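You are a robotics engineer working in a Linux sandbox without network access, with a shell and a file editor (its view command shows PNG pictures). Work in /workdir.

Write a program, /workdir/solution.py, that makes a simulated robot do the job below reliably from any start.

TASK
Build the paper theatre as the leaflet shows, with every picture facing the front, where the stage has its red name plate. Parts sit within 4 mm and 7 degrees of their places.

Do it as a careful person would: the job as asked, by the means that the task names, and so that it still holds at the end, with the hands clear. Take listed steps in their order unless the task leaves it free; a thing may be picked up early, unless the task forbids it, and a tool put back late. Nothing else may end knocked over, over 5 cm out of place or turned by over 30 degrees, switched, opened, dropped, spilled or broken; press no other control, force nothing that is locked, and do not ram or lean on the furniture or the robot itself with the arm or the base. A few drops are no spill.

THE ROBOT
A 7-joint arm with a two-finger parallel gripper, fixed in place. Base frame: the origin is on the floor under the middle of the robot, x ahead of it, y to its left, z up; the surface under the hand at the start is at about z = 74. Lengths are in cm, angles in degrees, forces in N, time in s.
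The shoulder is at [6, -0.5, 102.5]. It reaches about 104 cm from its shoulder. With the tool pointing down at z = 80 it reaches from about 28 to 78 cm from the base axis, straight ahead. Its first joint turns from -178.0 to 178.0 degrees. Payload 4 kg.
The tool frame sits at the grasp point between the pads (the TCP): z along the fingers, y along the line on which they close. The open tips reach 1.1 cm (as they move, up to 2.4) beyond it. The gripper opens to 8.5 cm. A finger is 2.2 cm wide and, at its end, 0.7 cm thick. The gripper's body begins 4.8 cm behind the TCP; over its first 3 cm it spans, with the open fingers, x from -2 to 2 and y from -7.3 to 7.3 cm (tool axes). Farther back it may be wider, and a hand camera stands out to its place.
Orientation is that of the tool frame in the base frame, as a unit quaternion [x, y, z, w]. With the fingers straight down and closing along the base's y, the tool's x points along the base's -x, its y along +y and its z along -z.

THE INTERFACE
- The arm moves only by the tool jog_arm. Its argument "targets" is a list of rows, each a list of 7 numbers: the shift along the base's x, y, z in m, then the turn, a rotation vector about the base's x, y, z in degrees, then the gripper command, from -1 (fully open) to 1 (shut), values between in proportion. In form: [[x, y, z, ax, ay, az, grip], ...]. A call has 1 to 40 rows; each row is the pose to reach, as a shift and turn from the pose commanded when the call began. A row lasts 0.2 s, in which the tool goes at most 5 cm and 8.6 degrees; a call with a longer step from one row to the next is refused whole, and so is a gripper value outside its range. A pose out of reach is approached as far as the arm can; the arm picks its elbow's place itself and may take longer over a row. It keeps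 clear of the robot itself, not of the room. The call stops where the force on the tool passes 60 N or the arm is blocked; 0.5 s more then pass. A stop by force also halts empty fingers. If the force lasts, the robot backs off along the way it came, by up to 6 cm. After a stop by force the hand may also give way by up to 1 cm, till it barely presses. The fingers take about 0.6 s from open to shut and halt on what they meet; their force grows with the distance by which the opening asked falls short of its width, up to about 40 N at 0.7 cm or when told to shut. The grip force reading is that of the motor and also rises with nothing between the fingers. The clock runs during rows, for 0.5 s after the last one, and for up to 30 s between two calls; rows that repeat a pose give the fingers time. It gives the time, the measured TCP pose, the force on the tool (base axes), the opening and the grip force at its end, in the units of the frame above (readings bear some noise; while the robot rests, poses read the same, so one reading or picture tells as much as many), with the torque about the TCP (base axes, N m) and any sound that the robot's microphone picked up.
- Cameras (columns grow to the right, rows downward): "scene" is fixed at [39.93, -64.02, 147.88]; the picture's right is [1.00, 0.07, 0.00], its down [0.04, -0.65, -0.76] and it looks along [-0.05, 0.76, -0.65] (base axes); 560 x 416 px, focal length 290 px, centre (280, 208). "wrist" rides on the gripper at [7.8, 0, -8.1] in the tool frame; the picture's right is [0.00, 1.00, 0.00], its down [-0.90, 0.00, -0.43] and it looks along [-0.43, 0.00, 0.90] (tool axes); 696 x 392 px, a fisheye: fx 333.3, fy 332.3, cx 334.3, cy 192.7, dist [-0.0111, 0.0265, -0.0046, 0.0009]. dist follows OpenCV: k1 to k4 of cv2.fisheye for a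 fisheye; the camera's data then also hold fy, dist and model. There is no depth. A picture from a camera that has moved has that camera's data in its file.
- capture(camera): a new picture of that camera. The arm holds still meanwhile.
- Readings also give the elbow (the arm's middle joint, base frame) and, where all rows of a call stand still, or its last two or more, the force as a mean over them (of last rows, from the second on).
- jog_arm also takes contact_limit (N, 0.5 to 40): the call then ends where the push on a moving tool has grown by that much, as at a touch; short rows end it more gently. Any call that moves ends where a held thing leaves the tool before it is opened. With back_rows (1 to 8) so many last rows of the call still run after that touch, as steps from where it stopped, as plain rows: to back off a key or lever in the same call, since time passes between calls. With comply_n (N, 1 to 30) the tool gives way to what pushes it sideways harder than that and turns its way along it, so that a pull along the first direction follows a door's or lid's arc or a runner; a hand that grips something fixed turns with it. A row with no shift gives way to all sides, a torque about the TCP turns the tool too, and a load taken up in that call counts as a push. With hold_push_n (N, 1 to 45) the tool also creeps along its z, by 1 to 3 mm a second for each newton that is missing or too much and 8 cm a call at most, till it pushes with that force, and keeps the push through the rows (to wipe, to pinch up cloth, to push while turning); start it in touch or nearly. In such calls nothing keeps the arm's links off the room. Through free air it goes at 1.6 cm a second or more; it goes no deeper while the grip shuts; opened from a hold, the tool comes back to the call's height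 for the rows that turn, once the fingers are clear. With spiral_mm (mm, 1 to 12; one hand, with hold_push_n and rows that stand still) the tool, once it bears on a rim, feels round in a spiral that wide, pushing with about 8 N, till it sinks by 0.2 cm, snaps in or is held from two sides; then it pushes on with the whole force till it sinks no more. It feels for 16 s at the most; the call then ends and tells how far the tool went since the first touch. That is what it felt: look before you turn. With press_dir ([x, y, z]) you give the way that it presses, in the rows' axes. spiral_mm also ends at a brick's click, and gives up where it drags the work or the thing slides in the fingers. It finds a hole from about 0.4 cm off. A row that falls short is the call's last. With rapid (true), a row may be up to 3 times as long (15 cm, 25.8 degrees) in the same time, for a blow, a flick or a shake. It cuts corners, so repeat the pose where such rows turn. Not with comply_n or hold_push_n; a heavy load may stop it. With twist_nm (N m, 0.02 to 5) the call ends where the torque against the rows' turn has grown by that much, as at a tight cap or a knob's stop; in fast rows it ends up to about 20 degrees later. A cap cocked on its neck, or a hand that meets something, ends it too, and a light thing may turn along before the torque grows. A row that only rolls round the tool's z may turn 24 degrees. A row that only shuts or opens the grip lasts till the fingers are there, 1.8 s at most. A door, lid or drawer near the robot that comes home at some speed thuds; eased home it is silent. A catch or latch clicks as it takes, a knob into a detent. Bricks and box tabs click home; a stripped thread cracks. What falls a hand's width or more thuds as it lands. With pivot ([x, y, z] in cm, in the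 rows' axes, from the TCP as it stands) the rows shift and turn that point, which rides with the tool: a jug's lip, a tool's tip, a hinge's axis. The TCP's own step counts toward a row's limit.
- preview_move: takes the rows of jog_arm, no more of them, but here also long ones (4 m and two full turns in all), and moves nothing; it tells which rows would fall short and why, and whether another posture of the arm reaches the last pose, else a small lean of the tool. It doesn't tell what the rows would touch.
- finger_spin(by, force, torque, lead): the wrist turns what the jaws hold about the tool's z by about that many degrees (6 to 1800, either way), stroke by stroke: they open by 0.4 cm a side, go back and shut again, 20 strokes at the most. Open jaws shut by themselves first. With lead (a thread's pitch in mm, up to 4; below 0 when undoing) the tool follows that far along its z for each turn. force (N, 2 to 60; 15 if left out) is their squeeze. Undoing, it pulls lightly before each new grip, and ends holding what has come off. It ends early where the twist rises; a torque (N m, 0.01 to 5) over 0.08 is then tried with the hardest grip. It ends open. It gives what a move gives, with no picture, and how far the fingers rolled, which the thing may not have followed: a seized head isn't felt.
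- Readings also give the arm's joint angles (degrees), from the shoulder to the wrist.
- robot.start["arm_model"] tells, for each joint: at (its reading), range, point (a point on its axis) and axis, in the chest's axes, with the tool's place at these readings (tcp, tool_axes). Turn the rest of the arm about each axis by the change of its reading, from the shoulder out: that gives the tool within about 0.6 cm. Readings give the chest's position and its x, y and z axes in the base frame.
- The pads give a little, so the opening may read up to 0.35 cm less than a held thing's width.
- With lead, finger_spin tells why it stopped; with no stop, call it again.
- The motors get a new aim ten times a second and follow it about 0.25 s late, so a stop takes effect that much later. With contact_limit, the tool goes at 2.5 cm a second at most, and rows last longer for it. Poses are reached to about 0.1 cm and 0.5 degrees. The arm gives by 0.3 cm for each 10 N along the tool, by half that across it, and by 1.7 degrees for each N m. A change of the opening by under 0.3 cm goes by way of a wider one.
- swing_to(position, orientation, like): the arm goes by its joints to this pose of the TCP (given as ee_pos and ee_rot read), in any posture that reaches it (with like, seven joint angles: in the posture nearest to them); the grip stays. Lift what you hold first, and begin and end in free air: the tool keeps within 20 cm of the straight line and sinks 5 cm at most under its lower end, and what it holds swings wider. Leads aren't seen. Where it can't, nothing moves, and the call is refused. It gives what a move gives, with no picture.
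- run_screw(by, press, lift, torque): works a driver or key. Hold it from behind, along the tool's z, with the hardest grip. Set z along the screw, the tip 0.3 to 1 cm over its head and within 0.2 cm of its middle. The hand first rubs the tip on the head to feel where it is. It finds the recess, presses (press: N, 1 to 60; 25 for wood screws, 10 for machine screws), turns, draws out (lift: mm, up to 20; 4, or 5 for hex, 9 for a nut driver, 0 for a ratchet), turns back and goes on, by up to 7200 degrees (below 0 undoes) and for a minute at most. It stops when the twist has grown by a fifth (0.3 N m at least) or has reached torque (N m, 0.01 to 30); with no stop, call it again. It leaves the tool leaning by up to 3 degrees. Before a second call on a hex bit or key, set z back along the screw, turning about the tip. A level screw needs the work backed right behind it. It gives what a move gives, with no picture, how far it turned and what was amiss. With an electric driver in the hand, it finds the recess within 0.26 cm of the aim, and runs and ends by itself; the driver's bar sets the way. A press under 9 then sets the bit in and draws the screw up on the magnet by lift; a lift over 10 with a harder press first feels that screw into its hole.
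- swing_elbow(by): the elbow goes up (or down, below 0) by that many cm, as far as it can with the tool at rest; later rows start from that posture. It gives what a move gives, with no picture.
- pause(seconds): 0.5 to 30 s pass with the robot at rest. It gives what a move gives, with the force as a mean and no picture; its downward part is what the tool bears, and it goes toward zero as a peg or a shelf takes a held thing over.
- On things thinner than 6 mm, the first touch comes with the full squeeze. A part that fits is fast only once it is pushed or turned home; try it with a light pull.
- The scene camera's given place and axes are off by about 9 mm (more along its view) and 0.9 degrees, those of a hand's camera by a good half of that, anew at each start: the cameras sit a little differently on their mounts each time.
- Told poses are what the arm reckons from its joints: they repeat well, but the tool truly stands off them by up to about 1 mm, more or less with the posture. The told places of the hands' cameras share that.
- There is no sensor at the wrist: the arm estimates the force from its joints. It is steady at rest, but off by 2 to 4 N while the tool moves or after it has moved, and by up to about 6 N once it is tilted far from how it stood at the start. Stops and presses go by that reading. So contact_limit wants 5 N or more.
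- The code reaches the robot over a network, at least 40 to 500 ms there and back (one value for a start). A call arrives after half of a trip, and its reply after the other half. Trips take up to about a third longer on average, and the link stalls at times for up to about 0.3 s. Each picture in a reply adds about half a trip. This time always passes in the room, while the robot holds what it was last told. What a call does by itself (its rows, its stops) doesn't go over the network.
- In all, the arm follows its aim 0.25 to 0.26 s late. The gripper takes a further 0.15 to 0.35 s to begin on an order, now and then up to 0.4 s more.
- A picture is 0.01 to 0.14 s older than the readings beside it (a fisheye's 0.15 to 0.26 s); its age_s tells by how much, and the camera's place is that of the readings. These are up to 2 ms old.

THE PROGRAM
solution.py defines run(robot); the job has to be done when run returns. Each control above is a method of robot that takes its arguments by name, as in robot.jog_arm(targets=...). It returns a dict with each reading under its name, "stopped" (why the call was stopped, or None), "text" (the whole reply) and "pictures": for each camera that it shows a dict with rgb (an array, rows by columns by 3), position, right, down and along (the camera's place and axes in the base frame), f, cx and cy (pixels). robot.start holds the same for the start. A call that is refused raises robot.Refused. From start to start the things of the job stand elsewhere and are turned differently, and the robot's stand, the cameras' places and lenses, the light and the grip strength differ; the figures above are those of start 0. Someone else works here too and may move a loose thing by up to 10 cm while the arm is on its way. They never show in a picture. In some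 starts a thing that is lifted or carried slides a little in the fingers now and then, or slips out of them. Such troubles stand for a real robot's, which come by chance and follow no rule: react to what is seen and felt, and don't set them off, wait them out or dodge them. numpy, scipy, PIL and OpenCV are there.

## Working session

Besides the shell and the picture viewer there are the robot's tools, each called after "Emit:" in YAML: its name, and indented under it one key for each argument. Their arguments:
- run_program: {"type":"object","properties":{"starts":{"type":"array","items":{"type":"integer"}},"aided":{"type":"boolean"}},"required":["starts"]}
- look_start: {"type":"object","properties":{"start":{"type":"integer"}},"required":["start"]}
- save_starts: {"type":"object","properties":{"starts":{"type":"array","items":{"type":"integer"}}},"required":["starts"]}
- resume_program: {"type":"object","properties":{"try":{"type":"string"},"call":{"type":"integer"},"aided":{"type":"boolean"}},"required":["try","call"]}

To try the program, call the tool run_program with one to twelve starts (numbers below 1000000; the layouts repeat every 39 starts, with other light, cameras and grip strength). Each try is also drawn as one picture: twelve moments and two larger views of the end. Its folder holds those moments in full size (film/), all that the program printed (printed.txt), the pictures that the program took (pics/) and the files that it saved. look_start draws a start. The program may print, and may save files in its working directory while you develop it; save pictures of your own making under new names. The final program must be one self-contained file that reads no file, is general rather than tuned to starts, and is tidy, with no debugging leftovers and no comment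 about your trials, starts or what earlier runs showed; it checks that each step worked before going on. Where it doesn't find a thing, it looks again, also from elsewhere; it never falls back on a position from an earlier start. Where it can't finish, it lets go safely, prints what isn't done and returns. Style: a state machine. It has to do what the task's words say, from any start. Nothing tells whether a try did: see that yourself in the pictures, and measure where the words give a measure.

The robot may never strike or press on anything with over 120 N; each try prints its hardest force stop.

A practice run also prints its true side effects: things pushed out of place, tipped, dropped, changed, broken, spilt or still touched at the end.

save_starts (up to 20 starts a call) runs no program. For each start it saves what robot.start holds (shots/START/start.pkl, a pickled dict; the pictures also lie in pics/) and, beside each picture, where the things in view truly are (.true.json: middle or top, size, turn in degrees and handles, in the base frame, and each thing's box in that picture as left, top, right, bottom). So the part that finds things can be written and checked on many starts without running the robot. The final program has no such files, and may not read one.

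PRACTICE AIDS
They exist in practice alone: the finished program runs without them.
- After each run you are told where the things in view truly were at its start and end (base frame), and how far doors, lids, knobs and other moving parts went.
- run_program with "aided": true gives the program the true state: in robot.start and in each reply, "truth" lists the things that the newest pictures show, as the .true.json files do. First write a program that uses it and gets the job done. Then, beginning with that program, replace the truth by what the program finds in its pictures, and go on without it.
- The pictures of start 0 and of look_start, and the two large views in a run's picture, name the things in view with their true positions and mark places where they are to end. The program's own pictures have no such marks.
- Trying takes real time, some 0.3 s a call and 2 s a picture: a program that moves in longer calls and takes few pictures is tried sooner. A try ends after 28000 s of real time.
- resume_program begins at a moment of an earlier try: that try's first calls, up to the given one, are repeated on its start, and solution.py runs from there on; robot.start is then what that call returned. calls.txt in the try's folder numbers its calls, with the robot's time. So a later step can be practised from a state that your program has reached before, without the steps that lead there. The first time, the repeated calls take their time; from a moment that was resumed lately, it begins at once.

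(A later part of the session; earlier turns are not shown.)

```bash
cd /workdir && cat src/e_find.py src/e_stray.py
```

```text
# ------------------------------------------------------------------ finding things


def nearest(views, place, count):
    """The views that look most steeply and closely at a place."""
    place = np.array(place, float)[None]
    seeing = [view for view in views if view.shows(place)[0]]
    return sorted(seeing, key=lambda view: np.linalg.norm((view.camera[:3, 3] - place[0]) * (1, 1, 0.5)))[:count]


def refit(world, thing, views, shift=0.0, focus=(0, 0, 0)):
    """Where the stage or a board stands, if that is within about `shift` of where it is thought to be.
    The pose is level, and truest at the point `focus` of the thing."""
    edges, solids, T = world.edges(thing), world.hiders(thing), raised(thing.pose, TABLE_Z - thing.pose[2, 3])
    if shift:
        T = seek(edges, T, views, solids(T), shift, 4 * shift)
    found = fit(edges, T, views, solids, (1, 1, 0.1, 0.1, 0.1, 3), (6, 4, 3, 2))
    level = flat(0, 0, 0, yaw_of(found.pose))
    found.pose = pose(at(found.pose, focus) - at(level, focus)) @ level
    return found


def convincing(found, least=0.5):
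    return found.count > 30 and found.match > least and min(found.support[:2]) > 0.7 * least


def refit_beam(world, beam, views):
    """Where a loose beam lies, if that is near where it is thought to be."""
    solids, T = world.hiders(beam), beam.pose
    askew = np.abs(T[2, :3]).max() < np.cos(np.radians(1.0))
    fits = [fit(beam.edges, start, views, solids, level_spread(T, 0.1 + 0.2 * askew, 2.0 * askew), (6, 4, 3, 2))
            for start in (T, *(seek(beam.edges, T, views, solids(T), shift, 7.0) for shift in (0.5, 1.2)))]
    for found in fits:
        found.match *= np.clip(brownness(beam, found.pose, views, solids(found.pose)) / 0.6, 0.5, 1)
    return max(fits, key=lambda found: found.match + 0.3 * min(found.support[:2]))


def refit_seated(world, thing, views):
    """Where a part sits on the stage, given the play that it has there."""
    T, solids = thing.pose, world.hiders(thing)
    if thing in world.beams:
        edges = np.concatenate([thing.edges, thing.slot])
        starts, spread = [T @ pose((x, 0, 0)) for x in (0, -0.4, 0.4)], (0.5, 0.2, 0.1, 0.2, 0.2, 0.5)
    elif thing is world.crest:
        edges = thing.edges
        starts, spread = [T @ pose((0, y, 0)) for y in (0, -0.4, 0.4)], (0.2, 0.3, 0.05, 0.5, 0.1, 0.5)
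    else:
        edges = thing.edges
        starts, spread = [T @ pose(turn=(lean, 0, 0)) for lean in (0, -2, 2)], (0.1, 0.02, 0.05, 2.0, 0.1, 0.1)
    return max((fit(edges, start, views, solids, spread, (4, 3, 2)) for start in starts), key=lambda found: found.match)


def refit_held(world, thing, view):
    """Where a held thing is: it may have shifted and turned between the pads."""
    across = np.abs(thing.local[1, :3]) > 0.7
    spread = np.concatenate([np.where(across, 0.03, 0.6), np.where(across, 4.0, 0.1)])
    edges = np.concatenate([thing.edges, thing.slot])
    return fit(edges, view.tool @ thing.local, [view], world.hiders(thing), spread, (12, 8, 5, 3, 2))


def find_slab(world, thing, views, calibrated=True):
    """Searches the views for the stage or a board."""
    size = thing.solids[0].high - thing.solids[0].low
    edges, solids = world.edges(thing), world.hiders(thing)
    others = [other for other in (world.stage, *world.boards.values()) if other is not thing and other.pose is not None]
    best = Fit(None)
    for _, x, y, yaw in Plan(views, TABLE_Z + size[2], woodiness).rectangles(size[:2], 1.6, 7):
        chosen = nearest(views, (x, y, TABLE_Z), 3 if calibrated else 1)
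        if not chosen or any(np.hypot(*(other.pose[:2, 3] - (x, y))) < 14 for other in others):
            continue
        for turn in range(0, 360, 90):
            T = flat(x, y, TABLE_Z, yaw + turn)
            T = seek(edges, T, chosen, solids(T), 2.4, 6.0)
            found = fit(edges, T, chosen, solids, level_spread(T, 0 if calibrated else 1.0), (4, 3, 2))
            if found.count > 100 and found.match > best.match:
                best = found
                best.pose[2, 3] = TABLE_Z
    return best


def cut_contrast(beam, T, views, solids):
    """How much darker than the wood beside them the places of a beam's notches and slot look."""
    values = []
    for view in views:
        cuts = shifted(T, beam.grooves)
        facing = (unit(view.camera[:3, 3] - cuts[:, 0]) * cuts[:, 2]).sum(1) > 0.35
        points = cuts[facing, 0] + 0.1 * cuts[facing, 2]
        points = cuts[facing, 0][view.shows(points, solids)]
        if len(points):
            row = np.log(view.colours(points[:, None] + np.arange(-0.7, 0.71, 0.1)[:, None] * T[:3, 0]) + 6)
            beside = np.median(row[:, [0, 1, -2, -1]], axis=1, keepdims=True)
            values.append(np.abs(row[:, 5:10] - beside).mean(2).max(1) - 0.25)
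    return np.concatenate(values).sum() / (sum(map(len, values)) + 8) if values else 0.0


def brownness(beam, T, views, solids):
    """The share of a beam's upper face that looks like its dark, reddish wood."""
    points = at(T, [(x, 0, 0) for x in np.arange(-6.5, 6.6, 0.5)])
    points[:, 2] += np.abs(T[2, 1:3]) @ BEAM_SIZE[1:] / 2
    colours = [view.colours(points[seen]) / view.white for view in views if (seen := view.shows(points, solids)).any()]
    if not colours:
        return 0.0
    red, green, blue = np.log(np.concatenate(colours) + 0.02).T
    return float(np.mean((green < -0.45) & (red - green > 0.08) & (red - green > 0.55 * (green - blue))))


def turned_right(beam, found, views, solids):
    """Turns a beam's pose the way that its cuts show.  The match drops if it does not look like a beam."""
    ways = [found.pose @ pose(turn=turn) for turn in ((0, 0, 0), (180, 0, 0), (0, 180, 0), (0, 0, 180))]
    contrasts = [cut_contrast(beam, T, views, solids(T)) for T in ways]
    found.pose = ways[int(np.argmax(contrasts))]
    signs = (np.diff(np.sort(contrasts))[-1] / 0.06, found.support[0] / 0.45,
             brownness(beam, found.pose, views, solids(found.pose)) / 0.6)
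    found.match *= np.prod(np.clip(signs, 0.5, 1))
    return found


def fit_beam(world, beam, x, y, yaw, views, shift):
    """The pose of a beam near this place, upright or on its side, on the table, a board or its rim."""
    solids, best, merit = world.hiders(beam), Fit(None), 0
    ends = at(flat(x, y, 0, yaw), [(reach, 0, 0) for reach in np.linspace(-7, 7, 8)])
    on_board = np.any([(np.abs(at(inv(board.pose), ends)[:, :2]) < np.array(BOARD_SIZE[:2]) / 2 + 0.3).all(1)
                       for board in world.boards.values()], axis=0)
    shares = (0, 0.5, 1) if on_board.any() and not on_board.all() else (float(on_board[0]),)
    for (roll, height), share in product(((0, BEAM_SIZE[2]), (90, BEAM_SIZE[1])), shares):
        tilted = share == 0.5
        T = flat(x, y, TABLE_Z + share * BOARD_SIZE[2] + height / 2, yaw) @ pose(turn=(roll, 0, 0))
        T = seek(beam.edges, T, views, solids(T), shift, 6 * shift)
        found = fit(beam.edges, T, views, solids, level_spread(T, 0.3 * tilted, 4.0 * tilted), (5, 4, 3, 2))
        if found.count > 30 and found.match - 0.06 * tilted > merit:
            best, merit = found, found.match - 0.06 * tilted
    return turned_right(beam, best, views, solids) if merit else best


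def overlap(world, beam, T):
    """The share of a beam's length that would be in the way of other things at this pose."""
    axis = at(T, [(x, 0, 0) for x in np.linspace(-7, 7, 29)])
    return np.mean(np.min([solid.distance(at(inv(P), axis)) for solid, P in world.solids(but=[beam])], axis=0) < 0.25)


def find_beam(world, beam, views):
    """Searches the views for a beam that is not the other one."""
    plan = Plan(views, TABLE_Z + 1.8, beam_look, world.solids(but=[beam, *world.boards.values()]))
    best = Fit(None)
    for _, x, y, yaw in plan.rectangles((BEAM_SIZE[0], 1.7), 1.0, 12):
        chosen = nearest(views, (x, y, TABLE_Z + 1), 4)
        if chosen and overlap(world, beam, flat(x, y, TABLE_Z + 1.7, yaw)) < 0.4:
            found = fit_beam(world, beam, x, y, yaw, chosen, 1.5)
            if found.match > best.match and overlap(world, beam, found.pose) < 0.15:
                best = found
    return best


def find_leaflet(world, views):
    """Searches behind the stage for the leaflet's rows of pictures."""
    sheet = world.leaflet.solids[0].place
    spots = at(sheet, [[(x + side * (half + 0.9), 0, z) for side in (-1, 1)] + [(x + side * half / 2, 0, z) for side in (-1, 1)]
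                       for x, z, half in LEAFLET_PICTURES]).astype(np.float32)
    greys = [np.log(cv2.GaussianBlur(view.rgb.mean(2), (0, 0), 3) + 10) for view in views]
    heading = np.degrees(np.arctan2(*(world.stage.pose[1::-1, 3] - SHOULDER[1::-1])))
    best, score = flat(*world.stage.pose[:3, 3], heading - 90) @ pose((0, 26, 0)), 0
    for across, along, turn, step in ((27, 18, 48, 1.5), (2, 2, 4, 0.4)):
        shifts = np.stack(np.meshgrid(np.arange(-across, across + 0.1, step), np.arange(-along, along + 0.1, step), [0]), -1)
        shifts = at(best, shifts.reshape(-1, 3)).astype(np.float32)
        yaws, score = yaw_of(best) + np.arange(-turn, turn + 0.1, 2.5 * step), 0
        for yaw in yaws:
            points = shifts[:, None, None] + at(flat(0, 0, 0, yaw), spots)
            contrast = np.zeros(points.shape[:2])
            for view, grey in zip(views, greys):
                values = bilinear(grey, view.project(points))
                seen = view.shows(points[:, :, 2:].mean(2).reshape(-1, 3), None).reshape(contrast.shape)
                contrast += seen * np.clip(values[..., :2].min(2) - values[..., 2:].max(2), -0.05, 0.2)
            totals = contrast.sum(1)
            if totals.max() > score:
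                best, score = flat(*shifts[totals.argmax()], yaw), totals.max()
    return Fit(best, score / (0.2 * len(LEAFLET_PICTURES)))


# ------------------------------------------------------------------ finding a part that has fallen, in any pose


class EdgeMap:
    """How near each pixel of a view is to an edge, and the plane in which that edge is seen."""

    def __init__(self, view):
        smooth = cv2.GaussianBlur(np.sqrt(view.rgb) * 14, (0, 0), 0.9)
        across, down = (cv2.Sobel(smooth, -1, *order) for order in ((1, 0), (0, 1)))
        edges = cv2.Canny(np.int16(8 * across), np.int16(8 * down), 8 * 9, 8 * 16, L2gradient=True)
        xx, xy, yy = (cv2.GaussianBlur(part.sum(2), (0, 0), 1.2) for part in (across ** 2, across * down, down ** 2))
        slope = np.arctan2(2 * xy, xx - yy) / 2
        uv = np.stack(np.meshgrid(*map(np.arange, edges.shape[::-1])), -1).astype(float)
        self.view, self.rays = view, view.rays(uv)
        self.planes = unit(np.cross(self.rays, view.rays(uv + np.stack([-np.sin(slope), np.cos(slope)], -1))))
        self.pixels = np.argwhere(edges)
        self.nearness = np.exp(-0.5 * (cv2.distanceTransform(255 - edges, cv2.DIST_L2, 3) / 0.9) ** 2)
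        self.nearness[[0, -1]] = self.nearness[:, [0, -1]] = 0

    def sample(self, points):
        uv = np.clip(self.view.project(points), 0, np.array(self.nearness.shape[::-1]) - 1)
        column, row = np.moveaxis(np.round(uv).astype(int), -1, 0)
        return bilinear(self.nearness, uv), self.planes[row, column]


def triangulate(own, others, centre, radius):
    """For the edge pixels of one view, the places where the other views agree, and the edges' directions there."""
    eye, (rows, columns) = own.view.camera[:3, 3], own.pixels[::2].T
    rays, planes = own.rays[rows, columns], own.planes[rows, columns]
    heights = np.arange(TABLE_Z - 0.3, TABLE_Z + 18, 0.1)
    points = eye + rays[:, None] * ((heights - eye[2]) / np.minimum(rays[:, 2:], -0.05))[..., None]
    near = (np.linalg.norm(points[..., :2] - centre, axis=-1) < radius).any(1)
    points, rays, planes = points[near], rays[near], planes[near]
    axes = np.stack([rays, np.cross(planes, rays)], 1)
    weights, normals = [], []
    for other in others:
        nearness, normal = other.sample(points)
        normal = normal @ axes.transpose(0, 2, 1)
        weights.append(nearness)
        normals.append(normal[..., 0] + 1j * normal[..., 1])
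    weights, normals = np.array(weights), np.array(normals)
    across = np.exp(0.5j * np.angle((weights * normals ** 2).sum(0)))
    votes = (weights * np.exp(-0.5 * ((normals / across).imag / 0.15) ** 2)).sum(0)
    row, best = np.arange(len(points)), gaussian_filter1d(votes, 1.0, axis=1).argmax(1)
    along = 1j * across[row, best]
    directions = along.real[:, None] * axes[:, 0] + along.imag[:, None] * axes[:, 1]
    agreed = votes[row, best] > 1.0 + 0.2 * len(others)
    return points[row, best][agreed], directions[agreed]


def stray_edges(world, views, centre, radius):
    """Places and directions of the edges round a place that belong to no known thing, with their weights."""
    maps = [EdgeMap(view) for view in views]
    found = [triangulate(own, [other for other in maps if other is not own], centre, radius) for own in maps]
    points, directions = map(np.concatenate, zip(*found))
    witnesses = sum(np.isfinite(cKDTree(own).query(points, distance_upper_bound=0.25)[0]) for own, _ in found)
    keep = (witnesses >= 3) & (np.linalg.norm(points[:, :2] - centre, axis=1) < radius)
    for solid, T in world.solids(but=world.slabs):
        keep[keep] = solid.distance(at(inv(T), points[keep])) > 0.3
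    known = np.concatenate([shifted(slab.pose, slab.edges) for slab in world.slabs]
                           + [shifted(carrier.pose, slot.groove) for slot, carrier, _ in world.slots()])
    places = np.concatenate([known[:, 0] + step * known[:, 1] for step in (-0.2, 0, 0.2)])
    gaps, index = cKDTree(places).query(points)
    keep &= (gaps > 0.35) | (np.abs((directions * known[index % len(known), 1]).sum(1)) < 0.8)
    points, directions = points[keep], directions[keep]
    return points, directions, 1 / cKDTree(points).query_ball_point(points, 0.4, return_length=True)


def stray_planes(points, directions, weights, size, count):
    """Frames, with z upward, of the planes that hold most of these edges within a part's size; and which they hold."""
    rng, tree = np.random.default_rng(0), cKDTree(points)
    seeds = rng.choice(len(points), 1500, p=weights / weights.sum())
    partners = [rng.choice(near) for near in tree.query_ball_point(points[seeds], size)]
    normals = unit(np.cross(directions[seeds], points[partners] - points[seeds]))
    normals[::8] = (0, 0, 1)
    holds = lambda origin, normal: ((np.abs((points - origin) @ normal) < 0.22) & (np.abs(directions @ normal) < 0.4)
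                                    & (np.linalg.norm(points - origin, axis=1) < size) & normal.any())
    members, left = np.array([holds(*plane) for plane in zip(points[seeds], normals)]), weights.copy()
    for _ in range(count):
        best = (members @ left).argmax()
        held = members[best]
        left[held] *= 0.3
        if held.sum() > 8:
            origin = np.average(points[held], 0, weights[held])
            axes = np.linalg.svd((points[held] - origin) * np.sqrt(weights[held, None]), full_matrices=False)[2]
            normal = axes[2] * np.copysign(1, axes[2, 2])
            frame = pose(origin)
            frame[:3, :3] = np.array([axes[0], np.cross(normal, axes[0]), normal]).T
            yield frame, holds(origin, normal)


def lay_outline(thing, face, frame, points, directions, weights):
    """The pose with this face of a thing in a plane, at which its outline covers most of the edges there."""
    outline = shifted(inv(face), thing.outline)
    outline = outline[(np.abs(outline[:, 0, 2]) < 0.01) & (np.abs(outline[:, 1, 2]) < 0.5)]
    model, tangents = (outline[:, :2, :2] @ (1, 1j)).T
    places, headings = at(inv(frame), points)[:, :2] @ (1, 1j), directions @ frame[:3, :2] @ (1, 1j)
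    size, cell = np.abs(model - model.mean()).max(), 0.2
    reach = np.abs(places).max() + np.abs(model).max() + 1
    cells, best = int(2 * reach / cell), (0, None)
    for angle in np.linspace(0, 360, int(14 * size) + 20, endpoint=False):
        turn = np.exp(1j * np.radians(angle))
        i, j = np.nonzero(np.abs((headings[:, None] / (turn * tangents)).imag) < 0.35)
        origins = (places[i] - turn * model[j] + reach * (1 + 1j)) / cell
        votes = np.bincount(origins.imag.astype(int) * cells + origins.real.astype(int), weights[i], cells ** 2)
        _, most, _, spot = cv2.minMaxLoc(cv2.GaussianBlur(votes.reshape(cells, cells).astype(np.float32), (5, 5), 1.0))
        if most > best[0]:
            best = most, frame @ flat(*((np.array(spot) + 0.5) * cell - reach), 0, angle) @ inv(face)
    return best[1]


def turned_to_show(card, found, views, solids):
    """Turns a card with two like halves so that its picture, and not its plain back, is where the views show it."""
    spots, sign = at(found.pose, card.spots), 0
    for view in views:
        side = unit(view.camera[:3, 3] - spots.mean(0)) @ -found.pose[:3, 1]
        seen = view.shows(spots, solids(found.pose))
        if seen.sum() > 10:
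            colours = np.log(view.colours(spots[seen]) / view.white + 0.05)
            hues = colours - colours.mean(1, keepdims=True)
            variety = np.linalg.norm(hues - np.median(hues, 0), axis=1).mean()
            sign += side ** 3 * seen.sum() * (min(variety, 0.08) - 0.045)
    if card.symmetric and sign < 0:
        found.pose = found.pose @ pose(turn=(0, 0, 180))
    return found


FREE = (1.0, 1.0, 1.0, 8.0, 8.0, 8.0)


def find_stray(world, thing, views, centre, radius=22.0):
    """Searches views from all round a place for a part in any pose."""
    points, directions, weights = stray_edges(world, views, centre, radius)
    solid, solids, best, merit = thing.solids[0], world.hiders(thing), Fit(None), 0
    if len(points) < 20:
        return best
    for frame, held in stray_planes(points, directions, weights, np.linalg.norm(solid.high - solid.low), 12):
        for face in thing.faces if held.any() else ():
            T = lay_outline(thing, face, frame, points[held], directions[held], weights[held])
            found = fit(thing.outline, T, views, solids, FREE, (4, 3, 2, 2))
            explained = weights @ (np.abs(solid.distance(at(inv(found.pose @ solid.place), points))) < 0.2)
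            if found.count > 40 and found.match * np.sqrt(explained) > merit:
                best, merit = found, found.match * np.sqrt(explained)
    if not merit:
        return best
    return (turned_right if thing in world.beams else turned_to_show)(thing, best, views, solids)
```

```bash
cd /workdir && cat src/f_plan.py src/f_stray.py
```

```text
# ------------------------------------------------------------------ planning


def skin(blocks, step):
    """Points on the faces of these blocks."""
    points = []
    for ranges in blocks:
        low, high = np.array(ranges).T
        grid = np.stack(np.meshgrid(*(np.linspace(a, b, int((b - a) / step) + 2) for a, b in ranges)), -1).reshape(-1, 3)
        points.append(grid[((grid == low) | (grid == high)).any(1)])
    return np.concatenate(points)


BODY = skin([PALM, *WRIST_BLOCKS], 1.4)
TIGHTEST = -0.14


@cache
def hand_cloud(opening):
    """Points on the hand, and the room that each of them needs."""
    blocks = finger_blocks(opening)
    tips = skin([block for block in blocks if block[2][1] > 0], 0.6)
    rest = np.concatenate([skin([block for block in blocks if block[2][1] <= 0], 1.2), BODY])
    return np.concatenate([tips, rest]), np.repeat([0.12, 0.6], [len(tips), len(rest)])


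class Obstacles:
    """The table and the things on it, but for one; also these cards to come, in their seats."""

    def __init__(self, world, but, to_come=()):
        placed = world.solids(but=[but]) + [(card.solids[0], world.stage.pose @ card.seat) for card in to_come]
        self.solids = [(solid, inv(T)) for solid, T in placed]
        corners = np.array([at(T, solid.corners) for solid, T in placed])
        self.low, self.high = corners.min(1) - 1.2, corners.max(1) + 1.2

    def clearance(self, T, opening):
        """The room, up to 0.6 cm, that the hand has to spare at this pose and on its way up from it."""
        cloud, room = hand_cloud(round(opening, 1))
        points = at(T, cloud)
        least = min((points[:, 2] - TABLE_Z - room).min(), 0.6)
        for i in np.flatnonzero(((points.min(0) < self.high) & (points.max(0) > self.low)).all(1)):
            solid, back = self.solids[i]
            near = np.flatnonzero(points[:, 2] < self.high[i, 2])
            near = near[((points[near, :2] > self.low[i, :2]) & (points[near, :2] < self.high[i, :2])).all(1)]
            if len(near) and least > TIGHTEST:
                swept = points[near] + np.array([[(0, 0, 0)], [(0, 0, 3)]])
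                least = min(least, (solid.distance(at(back, swept)) - room[near]).min())
        return least


SLACKS = ((2.0, 0.0), (1.2, 0.3), (0.7, 1.0), (0.5, 2.0))
RELEASE_SLACKS = ((1.2, 0.0), (0.7, 0.5))
CARD_LEANS = (0, -1.5, 1.5)


class Grasp:
    """A way to hold a thing: the tool's pose in the thing's frame, and the width between the pads.
    A skewed grasp comes in at a lean, and the pads turn the thing to themselves as they shut."""

    def __init__(self, tool, width, cost, skew=0, on_rim=False):
        self.tool, self.width, self.cost, self.on_rim = tool, width, cost, on_rim
        self.entry = pose(turn=(skew, 0, 0)) @ tool
        self.slacks = SLACKS[:1] if abs(skew) > 5 else SLACKS[:3] if on_rim else SLACKS


PAD = np.array([(x, 0, -z) for x in np.linspace(-0.99, 0.99, 10) for z in np.arange(0.1, 3.6, 0.2)])


def pinch(solid, frame, width, tip, pitch, side):
    """The tool in the x-z plane of `frame`, with the finger tips at `tip` there; also the pads' area on the solid."""
    tips = frame @ pose((tip[0], 0, tip[1]), (0, pitch, 0)) @ pose(turn=(0, 0, side)) @ DOWN
    area = 0.044 * (solid.distance(at(inv(solid.place) @ tips, PAD)) < 0).sum()
    return tips @ pose((0, 0, -tip_reach(width))), area


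def face_grasps(card, turns=(0,), skews=CARD_LEANS):
    """Grasps on a card's faces, round the edge that is uppermost when it is turned so in its plane; the best first."""
    solid, grasps = card.solids[0], []
    for turn in turns:
        frame = pose(turn=(0, turn, 0))
        corners, centre = at(inv(frame), solid.corners), at(inv(frame), card.spots.mean(0))
        low, high = corners.min(0), corners.max(0)
        heights = np.arange(high[2], low[2], -0.05)
        span = max((high[0] - low[0]) / 2 - 1.4, 0.5)
        for x in (low[0] + high[0]) / 2 + np.linspace(-span, span, 2 * int(np.ceil(span)) + 1):
            top = heights[(solid.distance(at(frame, [(x, 0, z) for z in heights])) < 0).argmax()]
            for pitch, depth, side in product((0, -15, 15, -30, 30, -45, 45), (3.2, 2.5, 1.8, 4.0, 5.0), (0, 180)):
                tip = np.array((x, top)) - depth * heading(90 - pitch)
                tool, area = pinch(solid, frame, CARD_THICKNESS, tip, pitch, side)
                if area > 2.2 and solid.distance(at(tool, BODY)).min() > 1.0:
                    cost = max(4.6 - area, 0) + 0.3 * abs(x - centre[0]) + abs(pitch) / 15 + 0.4 * abs(depth - 3.2)
                    grasps += [Grasp(tool, CARD_THICKNESS, cost + min(abs(skew), 1.5 + abs(skew) / 10), skew) for skew in skews]
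    return sorted(grasps, key=lambda grasp: grasp.cost)


def beam_grasps(beam):
    """Grasps from each of a beam's four long sides, the best first."""
    solid, grasps = beam.solids[0], []
    for roll in (0, 90, 180, 270):
        narrow = roll % 180 == 0
        width, height = BEAM_SIZE[1:] if narrow else BEAM_SIZE[:0:-1]
        frame = pose(turn=(roll, 0, 0))
        for x, pitch, gap, side in product((-6.4, -5.4, -4.0, -2.6, -1.6, 0, 1.5, 4.0, 5.4, 6.4),
                                           (0, -15, 15, -30, 30, -45, 45),
                                           (0.2, 0.6, 1.2) if narrow else (0.2, 0.85), (0, 180)):
            tip = (x, gap - height / 2 + 1.1 * abs(np.sin(np.radians(pitch))))
            tool, area = pinch(solid, frame, width, tip, pitch, side)
            cost = max(3.2 - area, 0) + 0.2 * abs(x + 1.0) + abs(pitch) / 15
            if area > 0.6:
                grasps += [Grasp(tool, width, cost + abs(skew) / 5, skew)
                           for skew in ((0, -12, 12, -24, 24) if narrow and gap > 1 else (0,))]
    return sorted(grasps, key=lambda grasp: grasp.cost)


def downward(T):
    return T[2, 2] < -0.6


def berth(T, width, slacks, obstacles):
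    """The cost of having the tool at this pose, and the opening that suits it."""
    effort = max(strain(T), strain(raised(T, 2.0))) if downward(T) else np.inf
    best = (np.inf, 0)
    for slack, cost in slacks if np.isfinite(effort) else ():
        if cost < best[0]:
            room = obstacles.clearance(T, width + slack)
            if room > TIGHTEST and effort > 0:
                room = min(room, *(obstacles.clearance(P, width + slack) for P in plumb_line(T, T[2, 3] + 12)))
            if room > TIGHTEST:
                best = min(best, (cost + 12 * max(0.5 - room, 0) ** 2, width + slack))
    return effort + best[0], best[1]


class Goal:
    """A pose for a thing in the frame of a carrier, how far it sinks into a slot there, and what it costs."""

    def __init__(self, carrier, local, depth=0.0, cost=0.0, final=False):
        self.carrier, self.local, self.depth, self.cost, self.final = carrier, local, depth, cost, final

    @property
    def pose(self):
        return self.carrier.pose @ self.local


class Transfer:
    """One pick and place."""

    def __init__(self, thing, grasp, goal, openings, cost):
        self.thing, self.grasp, self.goal, self.cost = thing, grasp, goal, cost
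        self.pick_opening, self.release_opening = openings


def best_transfer(world, thing, goals):
    """The easiest way to bring a thing to one of the goals, if there is one."""
    obstacles, best, limit = Obstacles(world, thing), None, 50.0
    goals = sorted(goals, key=lambda goal: goal.cost)
    start, ends = thing.pose, [goal.pose for goal in goals]
    for grasp in thing.grasps if goals else ():
        if grasp.cost + goals[0].cost >= limit:
            break
        if not downward(start @ grasp.entry) or not any(downward(end @ grasp.tool) for end in ends):
            continue
        pick, pick_opening = berth(start @ grasp.entry, grasp.width, grasp.slacks, obstacles)
        for goal, end in zip(goals, ends):
            if grasp.cost + pick + goal.cost < limit:
                place, release_opening = berth(end @ grasp.tool, grasp.width, RELEASE_SLACKS, obstacles)
                if grasp.cost + pick + goal.cost + place < limit:
                    limit = grasp.cost + pick + goal.cost + place
                    best = Transfer(thing, grasp, goal, (pick_opening, release_opening), limit)
    return best


def card_seats(world, card):
    return [Goal(world.stage, card.seat @ pose(turn=(lean, 0, 0)), card.seat_depth, abs(lean), True) for lean in CARD_LEANS]


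def beam_seat(side):
    return flat(side * BEAM_X, BEAM_Y, BEAM_Z, 90)


def posture(T):
    return "upright" if T[2, 2] > 0.8 else "on end" if abs(T[2, 0]) > 0.8 else "fallen"


def onward_cost(beam, T, obstacles):
    """How hard it would be to take a beam from this pose in a way that brings it nearer to its seat."""
    best, fallen = 30.0, posture(T) == "fallen"
    for grasp in beam.grasps:
        detour = 0 if (abs(grasp.tool[0, 2]) > 0.6 if fallen else downward(grasp.tool)) else 8.0
        if grasp.cost + detour < best and (fallen or not detour):
            best = min(best, grasp.cost + detour + berth(T @ grasp.entry, grasp.width, grasp.slacks, obstacles)[0])
    return best


UPRIGHT = [np.eye(4)]
ON_END = [pose(turn=(0, 90, 0)), pose(turn=(0, -90, 0))]


def free_spots(world, beam, turns):
    """Goals for a beam, turned in one of these ways, on the boards where they have the most room."""
    obstacles, spots = Obstacles(world, beam, [card for card in world.cards[:-1] if card.carrier is not world.stage]), []
    solids = [(solid, back) for solid, back in obstacles.solids if solid.high[2] != BOARD_SIZE[2]]
    axis = np.array([(x, 0, 0) for x in np.linspace(-7, 7, 15)])
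    for board, turn, yaw in product(world.boards.values(), turns, (0, 90, 180, 270)):
        R = pose(turn=(0, 0, yaw)) @ turn
        half = np.abs(R[:3, :3]) @ BEAM_SIZE / 2
        spans = np.array(BOARD_SIZE[:2]) / 2 - half[:2] - 1.2
        places = np.array(list(product(*(np.linspace(-span, span, int(span / 0.4) + 1) for span in spans),
                                       [BOARD_SIZE[2] + half[2]])))
        points = at(board.pose, places[:, None] + at(R, axis))
        room = np.min([solid.distance(at(back, points)).min(1) for solid, back in solids], axis=0)
        for _ in range(3):
            best = room.argmax()
            if room[best] > 2.0:
                spot = Goal(board, pose(places[best]) @ R)
                spot.cost = onward_cost(beam, spot.pose, obstacles) + 4.0 / min(room[best], 6.0)
                spots.append(spot)
            room[np.linalg.norm(places - places[best], axis=1) < 6] = 0
    return [spot for spot in spots if spot.cost < 15]


def beam_aside(world, beam, may_stand):
    """The next step toward having a beam upright on a free spot.  A fallen one gets there by way of its end."""
    if posture(beam.pose) != "fallen":
        return best_transfer(world, beam, free_spots(world, beam, UPRIGHT))
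    rolled = pose(turn=(90 * round(np.degrees(np.arctan2(*beam.pose[2, 1:3])) / 90), 0, 0))
    return (may_stand and best_transfer(world, beam, free_spots(world, beam, ON_END))
            or best_transfer(world, beam, free_spots(world, beam, [rolled])))


def beam_onward(world, beam, seats):
    """The next step toward having a beam in one of these seats."""
    direct = None
    if posture(beam.pose) == "upright":
        direct = best_transfer(world, beam, [Goal(world.stage, seat, NOTCH_DEPTH, final=True) for seat in seats])
    if direct and (direct.cost < 4.5 or beam.carrier is not None):
        return direct
    return beam_aside(world, beam, True) or direct


def hemmed_in(world, beam, card):
    """Whether a beam would be much harder to take once this card stands on the stage."""
    now, later = (onward_cost(beam, beam.pose, Obstacles(world, beam, to_come)) for to_come in ([], [card]))
    return later > max(now + 1.5, 4.5)


# ------------------------------------------------------------------ planning for a card that has fallen

REGRIP = 6.0


def runs(row):
    """The start and end of each stretch of True in a row."""
    return np.flatnonzero(np.diff(row, prepend=False, append=False)).reshape(-1, 2)


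def rim_grasps(card):
    """Grasps across a card, from rim to rim, with the finger tips level with its far face or beyond it."""
    solid, grasps, cell = card.solids[0], [], 0.05
    ticks = np.arange(-14, 14, cell)
    grid = np.stack(np.meshgrid(ticks, ticks, [0], indexing="ij"), -1)[:, :, 0]
    for face, turn, pitch, beyond in product(card.faces, (0, 90), (0, -15, 15, -30, 30, -45, 45, -55, 55), (0, 0.5, 1.1)):
        frame = face @ pose(turn=(0, 0, turn))
        material, centre = solid.inplane(at(frame, grid)) < 0, at(inv(frame), card.spots.mean(0))
        height = 1.1 * abs(np.sin(np.radians(pitch))) - CARD_THICKNESS - beyond
        on_pad = at(inv(pose((0, 0, height), (0, pitch, 0))), grid[:, 0] * (1, 0, 0) - (0, 0, 0.05))
        touching = np.flatnonzero((np.abs(on_pad[:, 0]) < 1.1) & (on_pad[:, 2] > 0))
        half, middle = len(touching) // 2, ticks[touching].mean()
        for row in range(40, len(ticks) - 40, 6):
            before, here, after = (runs(material[i - half:i + half + 1].any(0)) for i in (row - 5, row, row + 5))
            if not len(before) == len(here) == len(after) or (here[1:, 0] - here[:-1, 1] < 2.5 / cell).any():
                continue
            for ends, slant in zip(ticks[here], cell * np.maximum(abs(before - here), abs(after - here)).max(1)):
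                width = ends[1] - ends[0]
                if 1.5 < width < 7.0 and slant < 0.21:
                    cost = (1.5 + 10 * slant + 0.3 / (half * cell + 0.1) + abs(pitch) / 45
                            + 0.1 * np.hypot(ticks[row] - centre[0], ends.mean() - centre[1]))
                    centred = frame @ pose((0, ends.mean(), 0))
                    grasps += [Grasp(pinch(solid, centred, width, (ticks[row] - middle, height), pitch, side)[0], width, cost,
                                     on_rim=True) for side in (0, 180)]
    return grasps


@cache
def stray_grasps(card):
    grasps = face_grasps(card, (0, 90, 180, 270), (*CARD_LEANS, -12, 12, -24, 24)) + rim_grasps(card)
    return sorted(grasps, key=lambda grasp: grasp.cost)


def stands(world, card):
    """Goals with a card upright or on its side in an empty slot.  The stage's slots have wider mouths."""
    obstacles, goals = world.solids(but=[card]), []
    for (slot, carrier, owner), turn, facing in product(world.slots(), (0, 90, -90), (0, 180)):
        R = pose(turn=(0, 0, facing)) @ pose(turn=(0, turn, 0))
        outline = at(R, card.outline[:, 0])
        sunk = outline[:, 2] < outline[:, 2].min() + slot.depth - 0.05
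        left, right = outline[sunk, 0].min(), outline[sunk, 0].max()
        if owner.carrier is not carrier and right - left < slot.length - (0.3 if turn else 0):
            goal = Goal(carrier, slot.floor @ pose((-(left + right) / 2, 0, -outline[:, 2].min())) @ R, slot.depth)
            goal.cost = (0.0 if carrier is world.stage else 3.0) + (2.0 if turn else 0.0)
            above = at(goal.pose, card.outline[outline[:, 2] > outline[:, 2].min() + slot.depth + 0.7, 0])
            if all(solid.distance(at(inv(T), above)).min() > 0.6 for solid, T in obstacles):
                goals.append(goal)
    return goals


def flat_spots(world, card):
    """Goals with a card lying flat on the stage, a board or empty holders, far from all that stands."""
    cell, low = 0.25, Plan.LOW
    size = tuple(((Plan.HIGH - low) / cell).astype(int)[::-1])
    ground, free = np.zeros(size, np.float32), np.ones(size, np.uint8)
    for thing in world.things:
        for solid, T in thing.placed_solids() if thing is not card and thing.pose is not None else ():
            corners = at(T, solid.corners)
            hull = cv2.convexHull(((corners[:, :2] - low) / cell).astype(np.int32))
            cv2.fillConvexPoly(*((ground, hull, corners[:, 2].max()) if thing in world.slabs else (free, hull, 0)))
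    room, bumps = cv2.distanceTransform(free, cv2.DIST_L2, 5) * cell, cv2.dilate(ground, np.ones((5, 5), np.uint8))
    places = low + cell * np.argwhere(ground[::4, ::4].T) * 4
    ways, goals = np.array([heading(angle) for angle in range(0, 360, 45)]), []
    for yaw in range(0, 360, 30):
        R = pose(turn=(0, 0, yaw)) @ pose(turn=(-90 * np.sign(-card.pose[2, 1] or 1), 0, 0)) @ pose(-card.spots.mean(0))
        spots = at(R, card.spots[::1 + len(card.spots) // 150])[:, :2]
        column, row = ((places[:, None] + spots - low) / cell).astype(int).clip(0, np.array(size[::-1]) - 1).T
        top = bumps[row, column].max(0)
        borne = ground[row, column] > top - 0.05
        steady = np.where(borne[..., None], (spots @ ways.T)[:, None], 0).max(0).min(1) > 0.8
        space = np.minimum(room[row, column].min(0), 9.0) * steady + 0.01 * borne.mean(0)
        for _ in range(3):
            best = space.argmax()
            if space[best] > 1.5:
                goals.append(Goal(world.table, pose((*places[best], top[best] + CARD_THICKNESS / 2)) @ R, cost=1.0))
            space[np.linalg.norm(places - places[best], axis=1) < 7] = 0
    return goals


def stray_onward(world, card):
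    """The next step toward having a fallen card in its seat: there at once, or to where it can be taken better."""
    obstacles, seat = Obstacles(world, card), world.stage.pose @ card.seat
    card.grasps = stray_grasps(card)
    direct = best_transfer(world, card, card_seats(world, card))
    if direct and direct.cost < 2.5 * REGRIP:
        return direct
    pointing = np.array([grasp.tool[:3, 2] for grasp in card.grasps])
    steps = np.where(pointing[:, 2] < -0.6, 0, np.where(np.abs(pointing[:, 0]) > 0.6, 2, 4)) * REGRIP
    least = np.array([grasp.cost for grasp in card.grasps]) + steps

    @cache
    def seating(i):
        grasp = card.grasps[i]
        return 0 if steps[i] else min(berth(seat @ grasp.tool, grasp.width, RELEASE_SLACKS, obstacles)[0], 2 * REGRIP)

    def onward(T):
        best = np.inf
        for i in [i for i in np.argsort(least) if T[2, :3] @ pointing[i] < -0.6][:250]:
            grasp = card.grasps[i]
            if least[i] < best and least[i] + seating(i) < best:
                best = min(best, least[i] + seating(i) + berth(T @ grasp.entry, grasp.width, grasp.slacks, obstacles)[0])
        return best

    goals = []
    for goal in stands(world, card) + flat_spots(world, card):
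        goal.cost += REGRIP + onward(goal.pose)
        goals += [Goal(goal.carrier, raised(goal.local, drop), goal.depth, goal.cost + drop)
                  for drop in ((0, 0.5) if goal.depth else (0, 0.5, 1.1))]
    indirect = best_transfer(world, card, goals)
    return min(filter(None, (direct, indirect)), key=lambda transfer: transfer.cost, default=None)


def card_onward(world, card):
    if card.carrier is not card.board:
        return stray_onward(world, card)
    return best_transfer(world, card, card_seats(world, card))


# ------------------------------------------------------------------ the order of the steps


def next_transfer(world):
    """The next pick and place in the leaflet's order, or one that clears the way for it."""
    card = next(card for card in world.cards if card.carrier is not world.stage)
    loose = [beam for beam in world.beams if beam.carrier is not world.stage]
    if card is world.crest and loose:
        taken = [np.sign(beam.local[0, 3]) for beam in world.beams if beam not in loose]
        seats = [beam_seat(side) for side in (-1, 1) if side not in taken]
        loose.sort(key=lambda beam: beam.carrier is None)
        return next(filter(None, (beam_onward(world, beam, seats) for beam in loose)), None)
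    untouched = sorted((beam for beam in loose if beam.carrier is None),
                       key=lambda beam: np.linalg.norm((beam.pose - card.pose)[:2, 3]))
    early = (beam_aside(world, beam, False) for beam in untouched if hemmed_in(world, beam, card))
    in_the_way = (beam_aside(world, beam, False) for beam in untouched)
    return next(filter(None, early), None) or card_onward(world, card) or next(filter(None, in_the_way), None)
```

```bash
cd /workdir && cat src/g_job.py; cat z_dev.py; cat build.sh
```

```text
# ------------------------------------------------------------------ the job


class Unfinished(Exception):
    """The job cannot go on."""


class Moved(Exception):
    """A thing is not where it was seen before."""


def camera_pose(eye, yaw, lean=(0, 0)):
    """The tool's pose that puts the wrist camera at this place."""
    T = tool_pose((0, 0, 0), yaw, lean)
    return pose(np.asarray(eye) - at(T, told_mount()[:3, 3])) @ T


def round_shoulder(radius, angle, z):
    return np.append(SHOULDER[:2] + radius * heading(angle), z)


SURVEYS = [[camera_pose(round_shoulder(36, angle, 126), angle - 25) for angle in (62, 36, 10, -18)],
           [camera_pose(round_shoulder(33, angle, 114), angle - 15) for angle in (-35, -10, 15, 40, 65)],
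           [camera_pose(round_shoulder(46, angle, 126), angle - 180, 25 * heading(angle)) for angle in (62, 36, 10, -18)]]

# Where to aim at one try after another: along a slot and across it.
CARD_AIMS = [(0, 0), (0, 0.14), (0, -0.14), (0.35, 0), (-0.35, 0), (0, 0.28), (0, -0.28), (0.7, 0), (-0.7, 0), (0, 0)]
BEAM_AIMS = [(0, 0), (0, 0.25), (0, -0.25), (0.2, 0), (-0.2, 0), (0, 0.45), (0, -0.45), (0, 0)]


class Job:
    """The state machine.  Each state is a method that does its step, checks it and returns the next state."""

    def __init__(self, robot):
        self.arm, self.world = Arm(robot), World()
        for card in self.world.cards:
            card.grasps = card_grasps(card)
        first, second = self.world.beams
        first.grasps = second.grasps = beam_grasps(first)
        self.views, self.tries = [], Counter()
        self.calibrated = False
        self.transfer = self.held = self.origin = self.failure = None
        self.misses = 0

    # ---------------------------------------------------------- getting about

    def count(self, what, limit):
        """Counts a try and gives how many came before it.  Too many end the job."""
        self.tries[what] += 1
        if self.tries[what] > limit:
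            raise Unfinished(f"could not {what}")
        return self.tries[what] - 1

    def safe_height(self, T):
        """The TCP's height at which the hand, turned like this, and its load pass over everything."""
        world, tops = self.world, [TABLE_Z + 14.0]
        for solid, place in world.solids(but=[world.leaflet, self.held]):
            tops.append(at(place, solid.corners)[:, 2].max())
        points = hand_cloud(2.0)[0]
        if self.held:
            points = np.concatenate([points, at(self.held.local, self.held.solids[0].corners)])
        return max(tops) + 2.5 + T[2, 3] - at(T, points)[:, 2].min()

    def overhead(self, T):
        """The way from a pose straight up to the safe height."""
        line = plumb_line(T, self.safe_height(T)) or [within_reach(T, 0.5)]
        return plumb_line(T, self.safe_height(line[-1])) or line

    def travel(self, T):
        """Climbs, and crosses over to above this pose."""
        climb, end = self.overhead(self.arm.pose), self.overhead(T)[-1]
        self.arm.move(*climb, climb[-1], end)
        self.arm.lift_elbow()

    def descend(self, T):
        line = [P for P in plumb_line(T, self.arm.pose[2, 3] - 1.0)[::-1] if P[2, 3] > T[2, 3] + 1.0]
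        self.arm.move(*line, within_reach(T))

    def withdraw(self):
        """Takes the hand up and back toward the robot."""
        here = self.arm.pose
        home = turned_like(here, round_shoulder(42, bearing(here), max(here[2, 3], 96)))
        self.travel(home)
        self.arm.move(raised(home, max(112 - home[2, 3], 0)))

    def locate(self, slab, view, focus):
        """Corrects the pose of the stage or a board by a picture."""
        for shift in (0, 2.5):
            found = refit(self.world, slab, [view], shift, focus)
            if convincing(found):
                return slab.put(found.pose)
        raise Moved()

    # ---------------------------------------------------------- getting to know the table

    def survey(self):
        attempt = self.count("find all the parts", 2 * len(SURVEYS))
        first, *others = SURVEYS[attempt % len(SURVEYS)]
        self.withdraw()
        if not self.held:
            self.arm.set_fingers(0)
        self.arm.swing(first)
        self.arm.move(first)
        self.views = [self.arm.look()] + self.views[:4 * bool(attempt % len(SURVEYS))]
        for T in others:
            self.arm.move(T)
            self.views.insert(0, self.arm.look())
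        return self.find_parts if self.calibrated else self.calibrate_camera

    def calibrate_camera(self):
        arm, world, stage, close = self.arm, self.world, self.world.stage, []
        found = find_slab(world, stage, self.views, calibrated=False)
        if found.match < 0.55:
            return self.survey
        stage.put(found.pose)
        x, y = stage.pose[:2, 3]
        angle = bearing(tool_pose((x, y, 90), 0))
        self.travel(tool_pose((x, y, 93), angle - 45))
        for z, opening, yaws in ((93, FULL_OPENING, (-45, -135, -225, -315)), (84, 1.0, (-315, -225, -135, -45))):
            arm.set_fingers(opening)
            for yaw in yaws:
                arm.move(within_reach(tool_pose((x, y, z), angle + yaw), 0.6))
                close.append(arm.look())
                if len(close) == 4 and find_slab(world, stage, close, calibrated=False).match < 0.5:
                    return self.survey
        found = calibrate(arm.mount, world.edges(stage), stage.pose, close + self.views, world.hiders(stage))
        if found.match < 0.62:
            arm.mount[:] = told_mount()
            return self.survey
        stage.put(found.pose)
        self.views += close[:4]
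        self.calibrated = True
        return self.find_parts

    def find_parts(self):
        world, views = self.world, self.views
        for slab in (world.stage, *world.boards.values()):
            found = Fit(None) if slab.pose is None else refit(world, slab, nearest(views, slab.pose[:3, 3], 3), 2.0)
            if not convincing(found):
                found = find_slab(world, slab, views)
            if found.match < 0.48:
                return self.survey
            slab.put(raised(found.pose, TABLE_Z - found.pose[2, 3]))
        world.leaflet.put(find_leaflet(world, views).pose)
        loose = [beam for beam in world.beams if beam.carrier not in (world.stage, self.arm)]
        for beam in loose:
            near = [] if beam.pose is None else nearest(views, beam.pose[:3, 3], 4)
            found = refit_beam(world, beam, near) if near else Fit(None)
            beam.put(*(found.pose, beam.carrier) if convincing(found) else (None, None))
        for beam in loose:
            if beam.pose is None:
                found = find_beam(world, beam, views)
                if found.match < 0.4:
                    return self.survey
                beam.put(found.pose)
        self.tries["find all the parts"] = 0
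        return self.carry if self.held else self.choose

    # ---------------------------------------------------------- one pick and place after another

    def choose(self):
        if self.failure:
            return self.finish
        if self.world.crest.carrier is self.world.stage:
            return self.inspect
        self.transfer = next_transfer(self.world)
        if not self.transfer:
            self.count("find room for the hand at the next part", 1)
            return self.survey
        return self.approach

    def sight(self, thing, views):
        """Corrects the pose of the thing to be picked up by the latest pictures."""
        if thing.carrier is not None and thing in self.world.cards:
            return self.locate(thing.carrier, views[-1], thing.local[:3, 3])
        found = refit_beam(self.world, thing, views)
        if not convincing(found, 0.4):
            raise Moved()
        thing.put(found.pose, thing.carrier)

    def approach(self):
        thing, grasp, arm = self.transfer.thing, self.transfer.grasp, self.arm
        self.count(f"pick up the {thing.name}", 10)
        planned = thing.pose
        self.travel(planned @ grasp.entry)
        arm.set_fingers(self.transfer.pick_opening)
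        views = [arm.look()]
        self.sight(thing, views)
        if np.linalg.norm(at(thing.pose, thing.solids[0].corners) - at(planned, thing.solids[0].corners), axis=1).max() > 1.0:
            return self.choose
        T = thing.pose @ grasp.entry
        hover = raised(T, top_of(thing) + 1.0 - at(T, (0, 0, 2.4))[2])
        self.descend(hover)
        self.sight(thing, views + [arm.look()])
        return self.grip

    def grip(self):
        thing, grasp, arm = self.transfer.thing, self.transfer.grasp, self.arm
        T, tips = thing.pose @ grasp.entry, (0, 0, 2.0)
        rise = arm.pose[2, 3] - T[2, 3]
        if not arm.feel(*(arm.followable(within_reach(raised(T, part * rise)), tips) for part in (0.85, 0.4, 0))):
            raise Blocked()
        arm.set_fingers(0)
        if not 0.45 * grasp.width < arm.width < grasp.width + 0.35:
            arm.set_fingers(max(self.transfer.pick_opening, arm.width + 0.8))
            raise Moved()
        ideal = inv(grasp.tool)
        shift = (inv(arm.pose) @ T)[:3, 3] * (1, 0, 1)
        self.origin, self.held, self.misses = (thing.carrier, thing.local), thing, 0
        thing.carrier, thing.local, arm.held_width = arm, pose(shift) @ ideal, grasp.width
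        return self.lift

    def lift(self):
        arm = self.arm
        arm.move(within_reach(raised(arm.pose, 2.0)), step=0.5)
        view = arm.look()
        board, place = self.origin
        if board is not None:
            found = refit(self.world, board, [view], focus=place[:3, 3])
            if found.match < 0.35 or found.pose[2, 3] > TABLE_Z + 0.6:
                arm.feel(raised(arm.pose, -2.0))
                self.transfer = self.way_back()
                return self.release
        self.check_hold(view)
        return self.carry

    def way_back(self):
        """The transfer that puts the held thing back where it was taken from."""
        old, (carrier, local) = self.transfer, self.origin
        return Transfer(old.thing, old.grasp, carrier, local, (old.pick_opening,) * 2, 0)

    def check_hold(self, view):
        thing = self.held
        if thing in self.world.beams:
            found = refit_held(self.world, thing, view)
            if found.match > 0.5:
                thing.local = inv(view.tool) @ found.pose

    def target(self):
        """Where the held thing is to go, in its carrier's frame, as things stand and after the misses so far."""
        world, goal = self.world, self.transfer.goal
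        if self.held is world.crest and self.transfer.carrier is world.stage:
            left, right = sorted((at(beam.local, (BEAM_SLOT, 0, 0)) for beam in world.beams), key=lambda slot: slot[0])
            goal = flat(*(left + right)[:2] / 2, 0, np.degrees(np.arctan2(*(right - left)[1::-1]))) @ pose(-goal[:3, 3] * (1, 1, 0)) @ goal
        aims = BEAM_AIMS if self.held in world.beams else CARD_AIMS
        return pose((*aims[self.misses % len(aims)], 0)) @ goal

    def tool_at(self, local, height=0.0):
        """The tool's pose that has the held thing this high over a pose in its carrier's frame."""
        T = raised(self.transfer.carrier.pose @ local @ inv(self.held.local), height)
        return self.arm.followable(within_reach(T), self.held.local[:3, 3])

    def look_at_goal(self):
        view = self.arm.look()
        self.locate(self.transfer.carrier, view, self.transfer.goal[:3, 3])
        self.check_hold(view)

    def carry(self):
        self.travel(self.transfer.carrier.pose @ self.transfer.goal @ inv(self.held.local))
        self.look_at_goal()
        self.descend(self.tool_at(self.target(), self.transfer.depth + 1.5))
        return self.align

    def align(self):
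        for gap in (0.8, 0.35):
            self.look_at_goal()
            self.arm.feel(self.tool_at(self.target(), self.transfer.depth + gap))
        self.look_at_goal()
        return self.insert

    def insert(self):
        arm, thing, depth, target = self.arm, self.held, self.transfer.depth, self.target()
        sway = ((0, 0.1), (0, -0.03), (0.11, -0.1), (-0.11, -0.2), (0.11, -0.3), (0, -0.42)) if depth else ()
        way = [self.tool_at(pose((0, across, 0)) @ target, depth + height) for across, height in sway]
        arm.feel(*way, self.tool_at(target, -0.1), limit=11.0 if depth else 6.0, step=0.25)
        short = thing.pose[2, 3] - (self.transfer.carrier.pose @ target)[2, 3]
        if short < max(depth - 0.6, 0.35):
            if depth and (thing in self.world.beams or thing is self.world.crest):
                arm.feel(self.tool_at(self.transfer.goal, max(short, 0) + 0.1), step=0.15)
            return self.release
        self.misses += 1
        self.count(f"set the {thing.name} in", 12)
        arm.move(within_reach(raised(arm.pose, depth + 1.5 - short)), step=0.7)
        return self.align

    def release(self):
        arm, thing, transfer = self.arm, self.held, self.transfer
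        arm.held_width = self.held = None
        loose = transfer.grasp.width + 0.35
        arm.set_fingers(loose, loose, loose, transfer.release_opening)
        thing.carrier, thing.local = transfer.carrier, transfer.goal
        arm.move(*plumb_line(arm.pose, top_of(thing) + 4.5), step=2.0)
        return self.verify if thing.carrier is self.world.stage else self.choose

    def look_at_stage(self, place):
        """A picture from over a place on the stage, set right by how the stage looks in it."""
        arm, stage = self.arm, self.world.stage
        self.travel(turned_like(arm.pose, at(stage.pose, (*place, 16))))
        view = arm.look()
        self.locate(stage, view, (*place, 8))
        return view

    def verify(self):
        world, thing = self.world, self.transfer.thing
        near_side = np.sign(at(inv(world.stage.pose), SHOULDER)[:2] - thing.local[:2, 3])
        aside = near_side * ((5, 0) if thing in world.beams else (0, 8))
        for side in (1, -1):
            found = refit_seated(world, thing, [self.look_at_stage(thing.local[:2, 3] + side * aside)])
            if found.count > 12 and found.match > 0.4:
                thing.put(found.pose, world.stage)
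                return self.choose
        return self.search

    def search(self):
        raise Unfinished(f"lost the {self.transfer.thing.name}")

    # ---------------------------------------------------------- mishaps and the end

    def note_slip(self):
        self.held.put(None)
        self.held = None
        return self.search

    def note_move(self):
        self.count("keep track of the things", 10)
        return self.survey

    def retreat(self):
        self.count("move freely", 6)
        if self.held is None and self.arm.width < 1.0:
            self.arm.set_fingers(1.2)
        return self.survey

    def inspect(self):
        self.look_at_stage((0, 0))
        return self.finish

    def give_up(self):
        """Puts back what is held or, failing that, lets go of it where it touches something."""
        arm = self.arm
        self.tries.clear()
        if self.held and self.origin and self.origin[0] is not None:
            self.transfer, self.origin, self.misses = self.way_back(), None, 0
            return self.carry
        if self.held:
            self.held.put(None)
            self.held = arm.held_width = None
            arm.feel(raised(arm.pose, TABLE_Z + 2.4 - arm.pose[2, 3]), limit=6.0)
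            arm.set_fingers(arm.width + 1.5)
        return self.finish

    def finish(self):
        world = self.world
        try:
            self.withdraw()
        except (Blocked, self.arm.robot.Refused):
            print("The hand could not be taken clear.")
        left = [part.name for part in world.cards + world.beams if part.carrier is not world.stage]
        if self.failure:
            print(f"Stopped: {self.failure}. Not in place: {', '.join(left) or 'nothing that is known'}.")
        else:
            print("The theatre is built.")


def run(robot):
    job = Job(robot)
    state = job.survey
    while state:
        try:
            state = state()
        except Slipped:
            state = job.note_slip
        except Moved:
            state = job.note_move
        except (Blocked, robot.Refused):
            state = job.retreat
        except Unfinished as reason:
            job.failure = job.failure or reason
            state = job.give_up


# ---- development only
import pickle as _pickle, time as _time, sys as _sys, traceback as _tb
_LOG = []; _LAST = [None]
def _state():
    f = _sys._getframe(); names = []
    while f:
        if isinstance(f.f_locals.get('self'), Job): names.append(f.f_code.co_name); job = f.f_locals['self']
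        f = f.f_back
    if names: _LAST[:] = [job]
    return (names[-1] if names else ''), _LAST[0]
class Logged:
    def __init__(s, robot):
        s.r = robot; s.start = robot.start; s.Refused = robot.Refused; s.state = robot.start; s.n = 0
    def __getattr__(s, name):
        f = getattr(s.r, name)
        def call(**kw):
            s.n += 1
            tag, job = _state()
            try: r = f(**kw)
            except s.Refused as why:
                print('<%d %s refused %s>' % (s.n, tag, str(why)[:90])); s.n -= 1; raise
            e = dict(n=s.n, call=name, tag=tag, thing=job.transfer.thing.name if job.transfer else '', cpu=_time.process_time())
            if name == 'capture':
                p = r['pictures'][kw['camera']]
                e.update(camera=kw['camera'], lens={k: v for k, v in p.items() if k != 'rgb'}, truth=r.get('truth'), mount=job.arm.mount.copy(),
                         belief={t.name: (t.local, getattr(t.carrier, 'name', 'arm' if t.carrier else None)) for t in job.world.things})
            elif name != 'preview_move':
                s.state = {k: v for k, v in r.items() if k not in ('pictures', 'truth')}; e['kw'] = kw
                if r.get('stopped'): print('[%d %s %s %s]' % (s.n, tag, e['thing'][:9], 'LEFT' if 'left the' in r['stopped'] else 'touch' if 'as was asked' in r['stopped'] else r['stopped'][:70]), end='')
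            e['state'] = {k: v for k, v in s.state.items() if k not in ('pictures', 'truth', 'arm_model')}
            if tag == 'survey' and _LOG and _LOG[-1]['tag'] != tag: print('<%d survey after %s %s>' % (s.n, _LOG[-1]['tag'], e['thing'][:9]), end='')
            _LOG.append(e)
            return r
        return call
_run = run
def run(robot):
    try:
        _run(Logged(robot))
    except Exception:
        print(_tb.format_exc()[-450:])
    _pickle.dump(_LOG, open('log.pkl', 'wb'))
    print('clock', _LOG[-1]['state']['clock'], 'cpu %.0f' % _time.process_time(), 'calls', len(_LOG))
#!/bin/bash
# usage: build.sh [extra files]  -> solution.py
cd /workdir && cat src/[a-y]_*.py "$@" > solution.py && python3 -m py_compile solution.py
```

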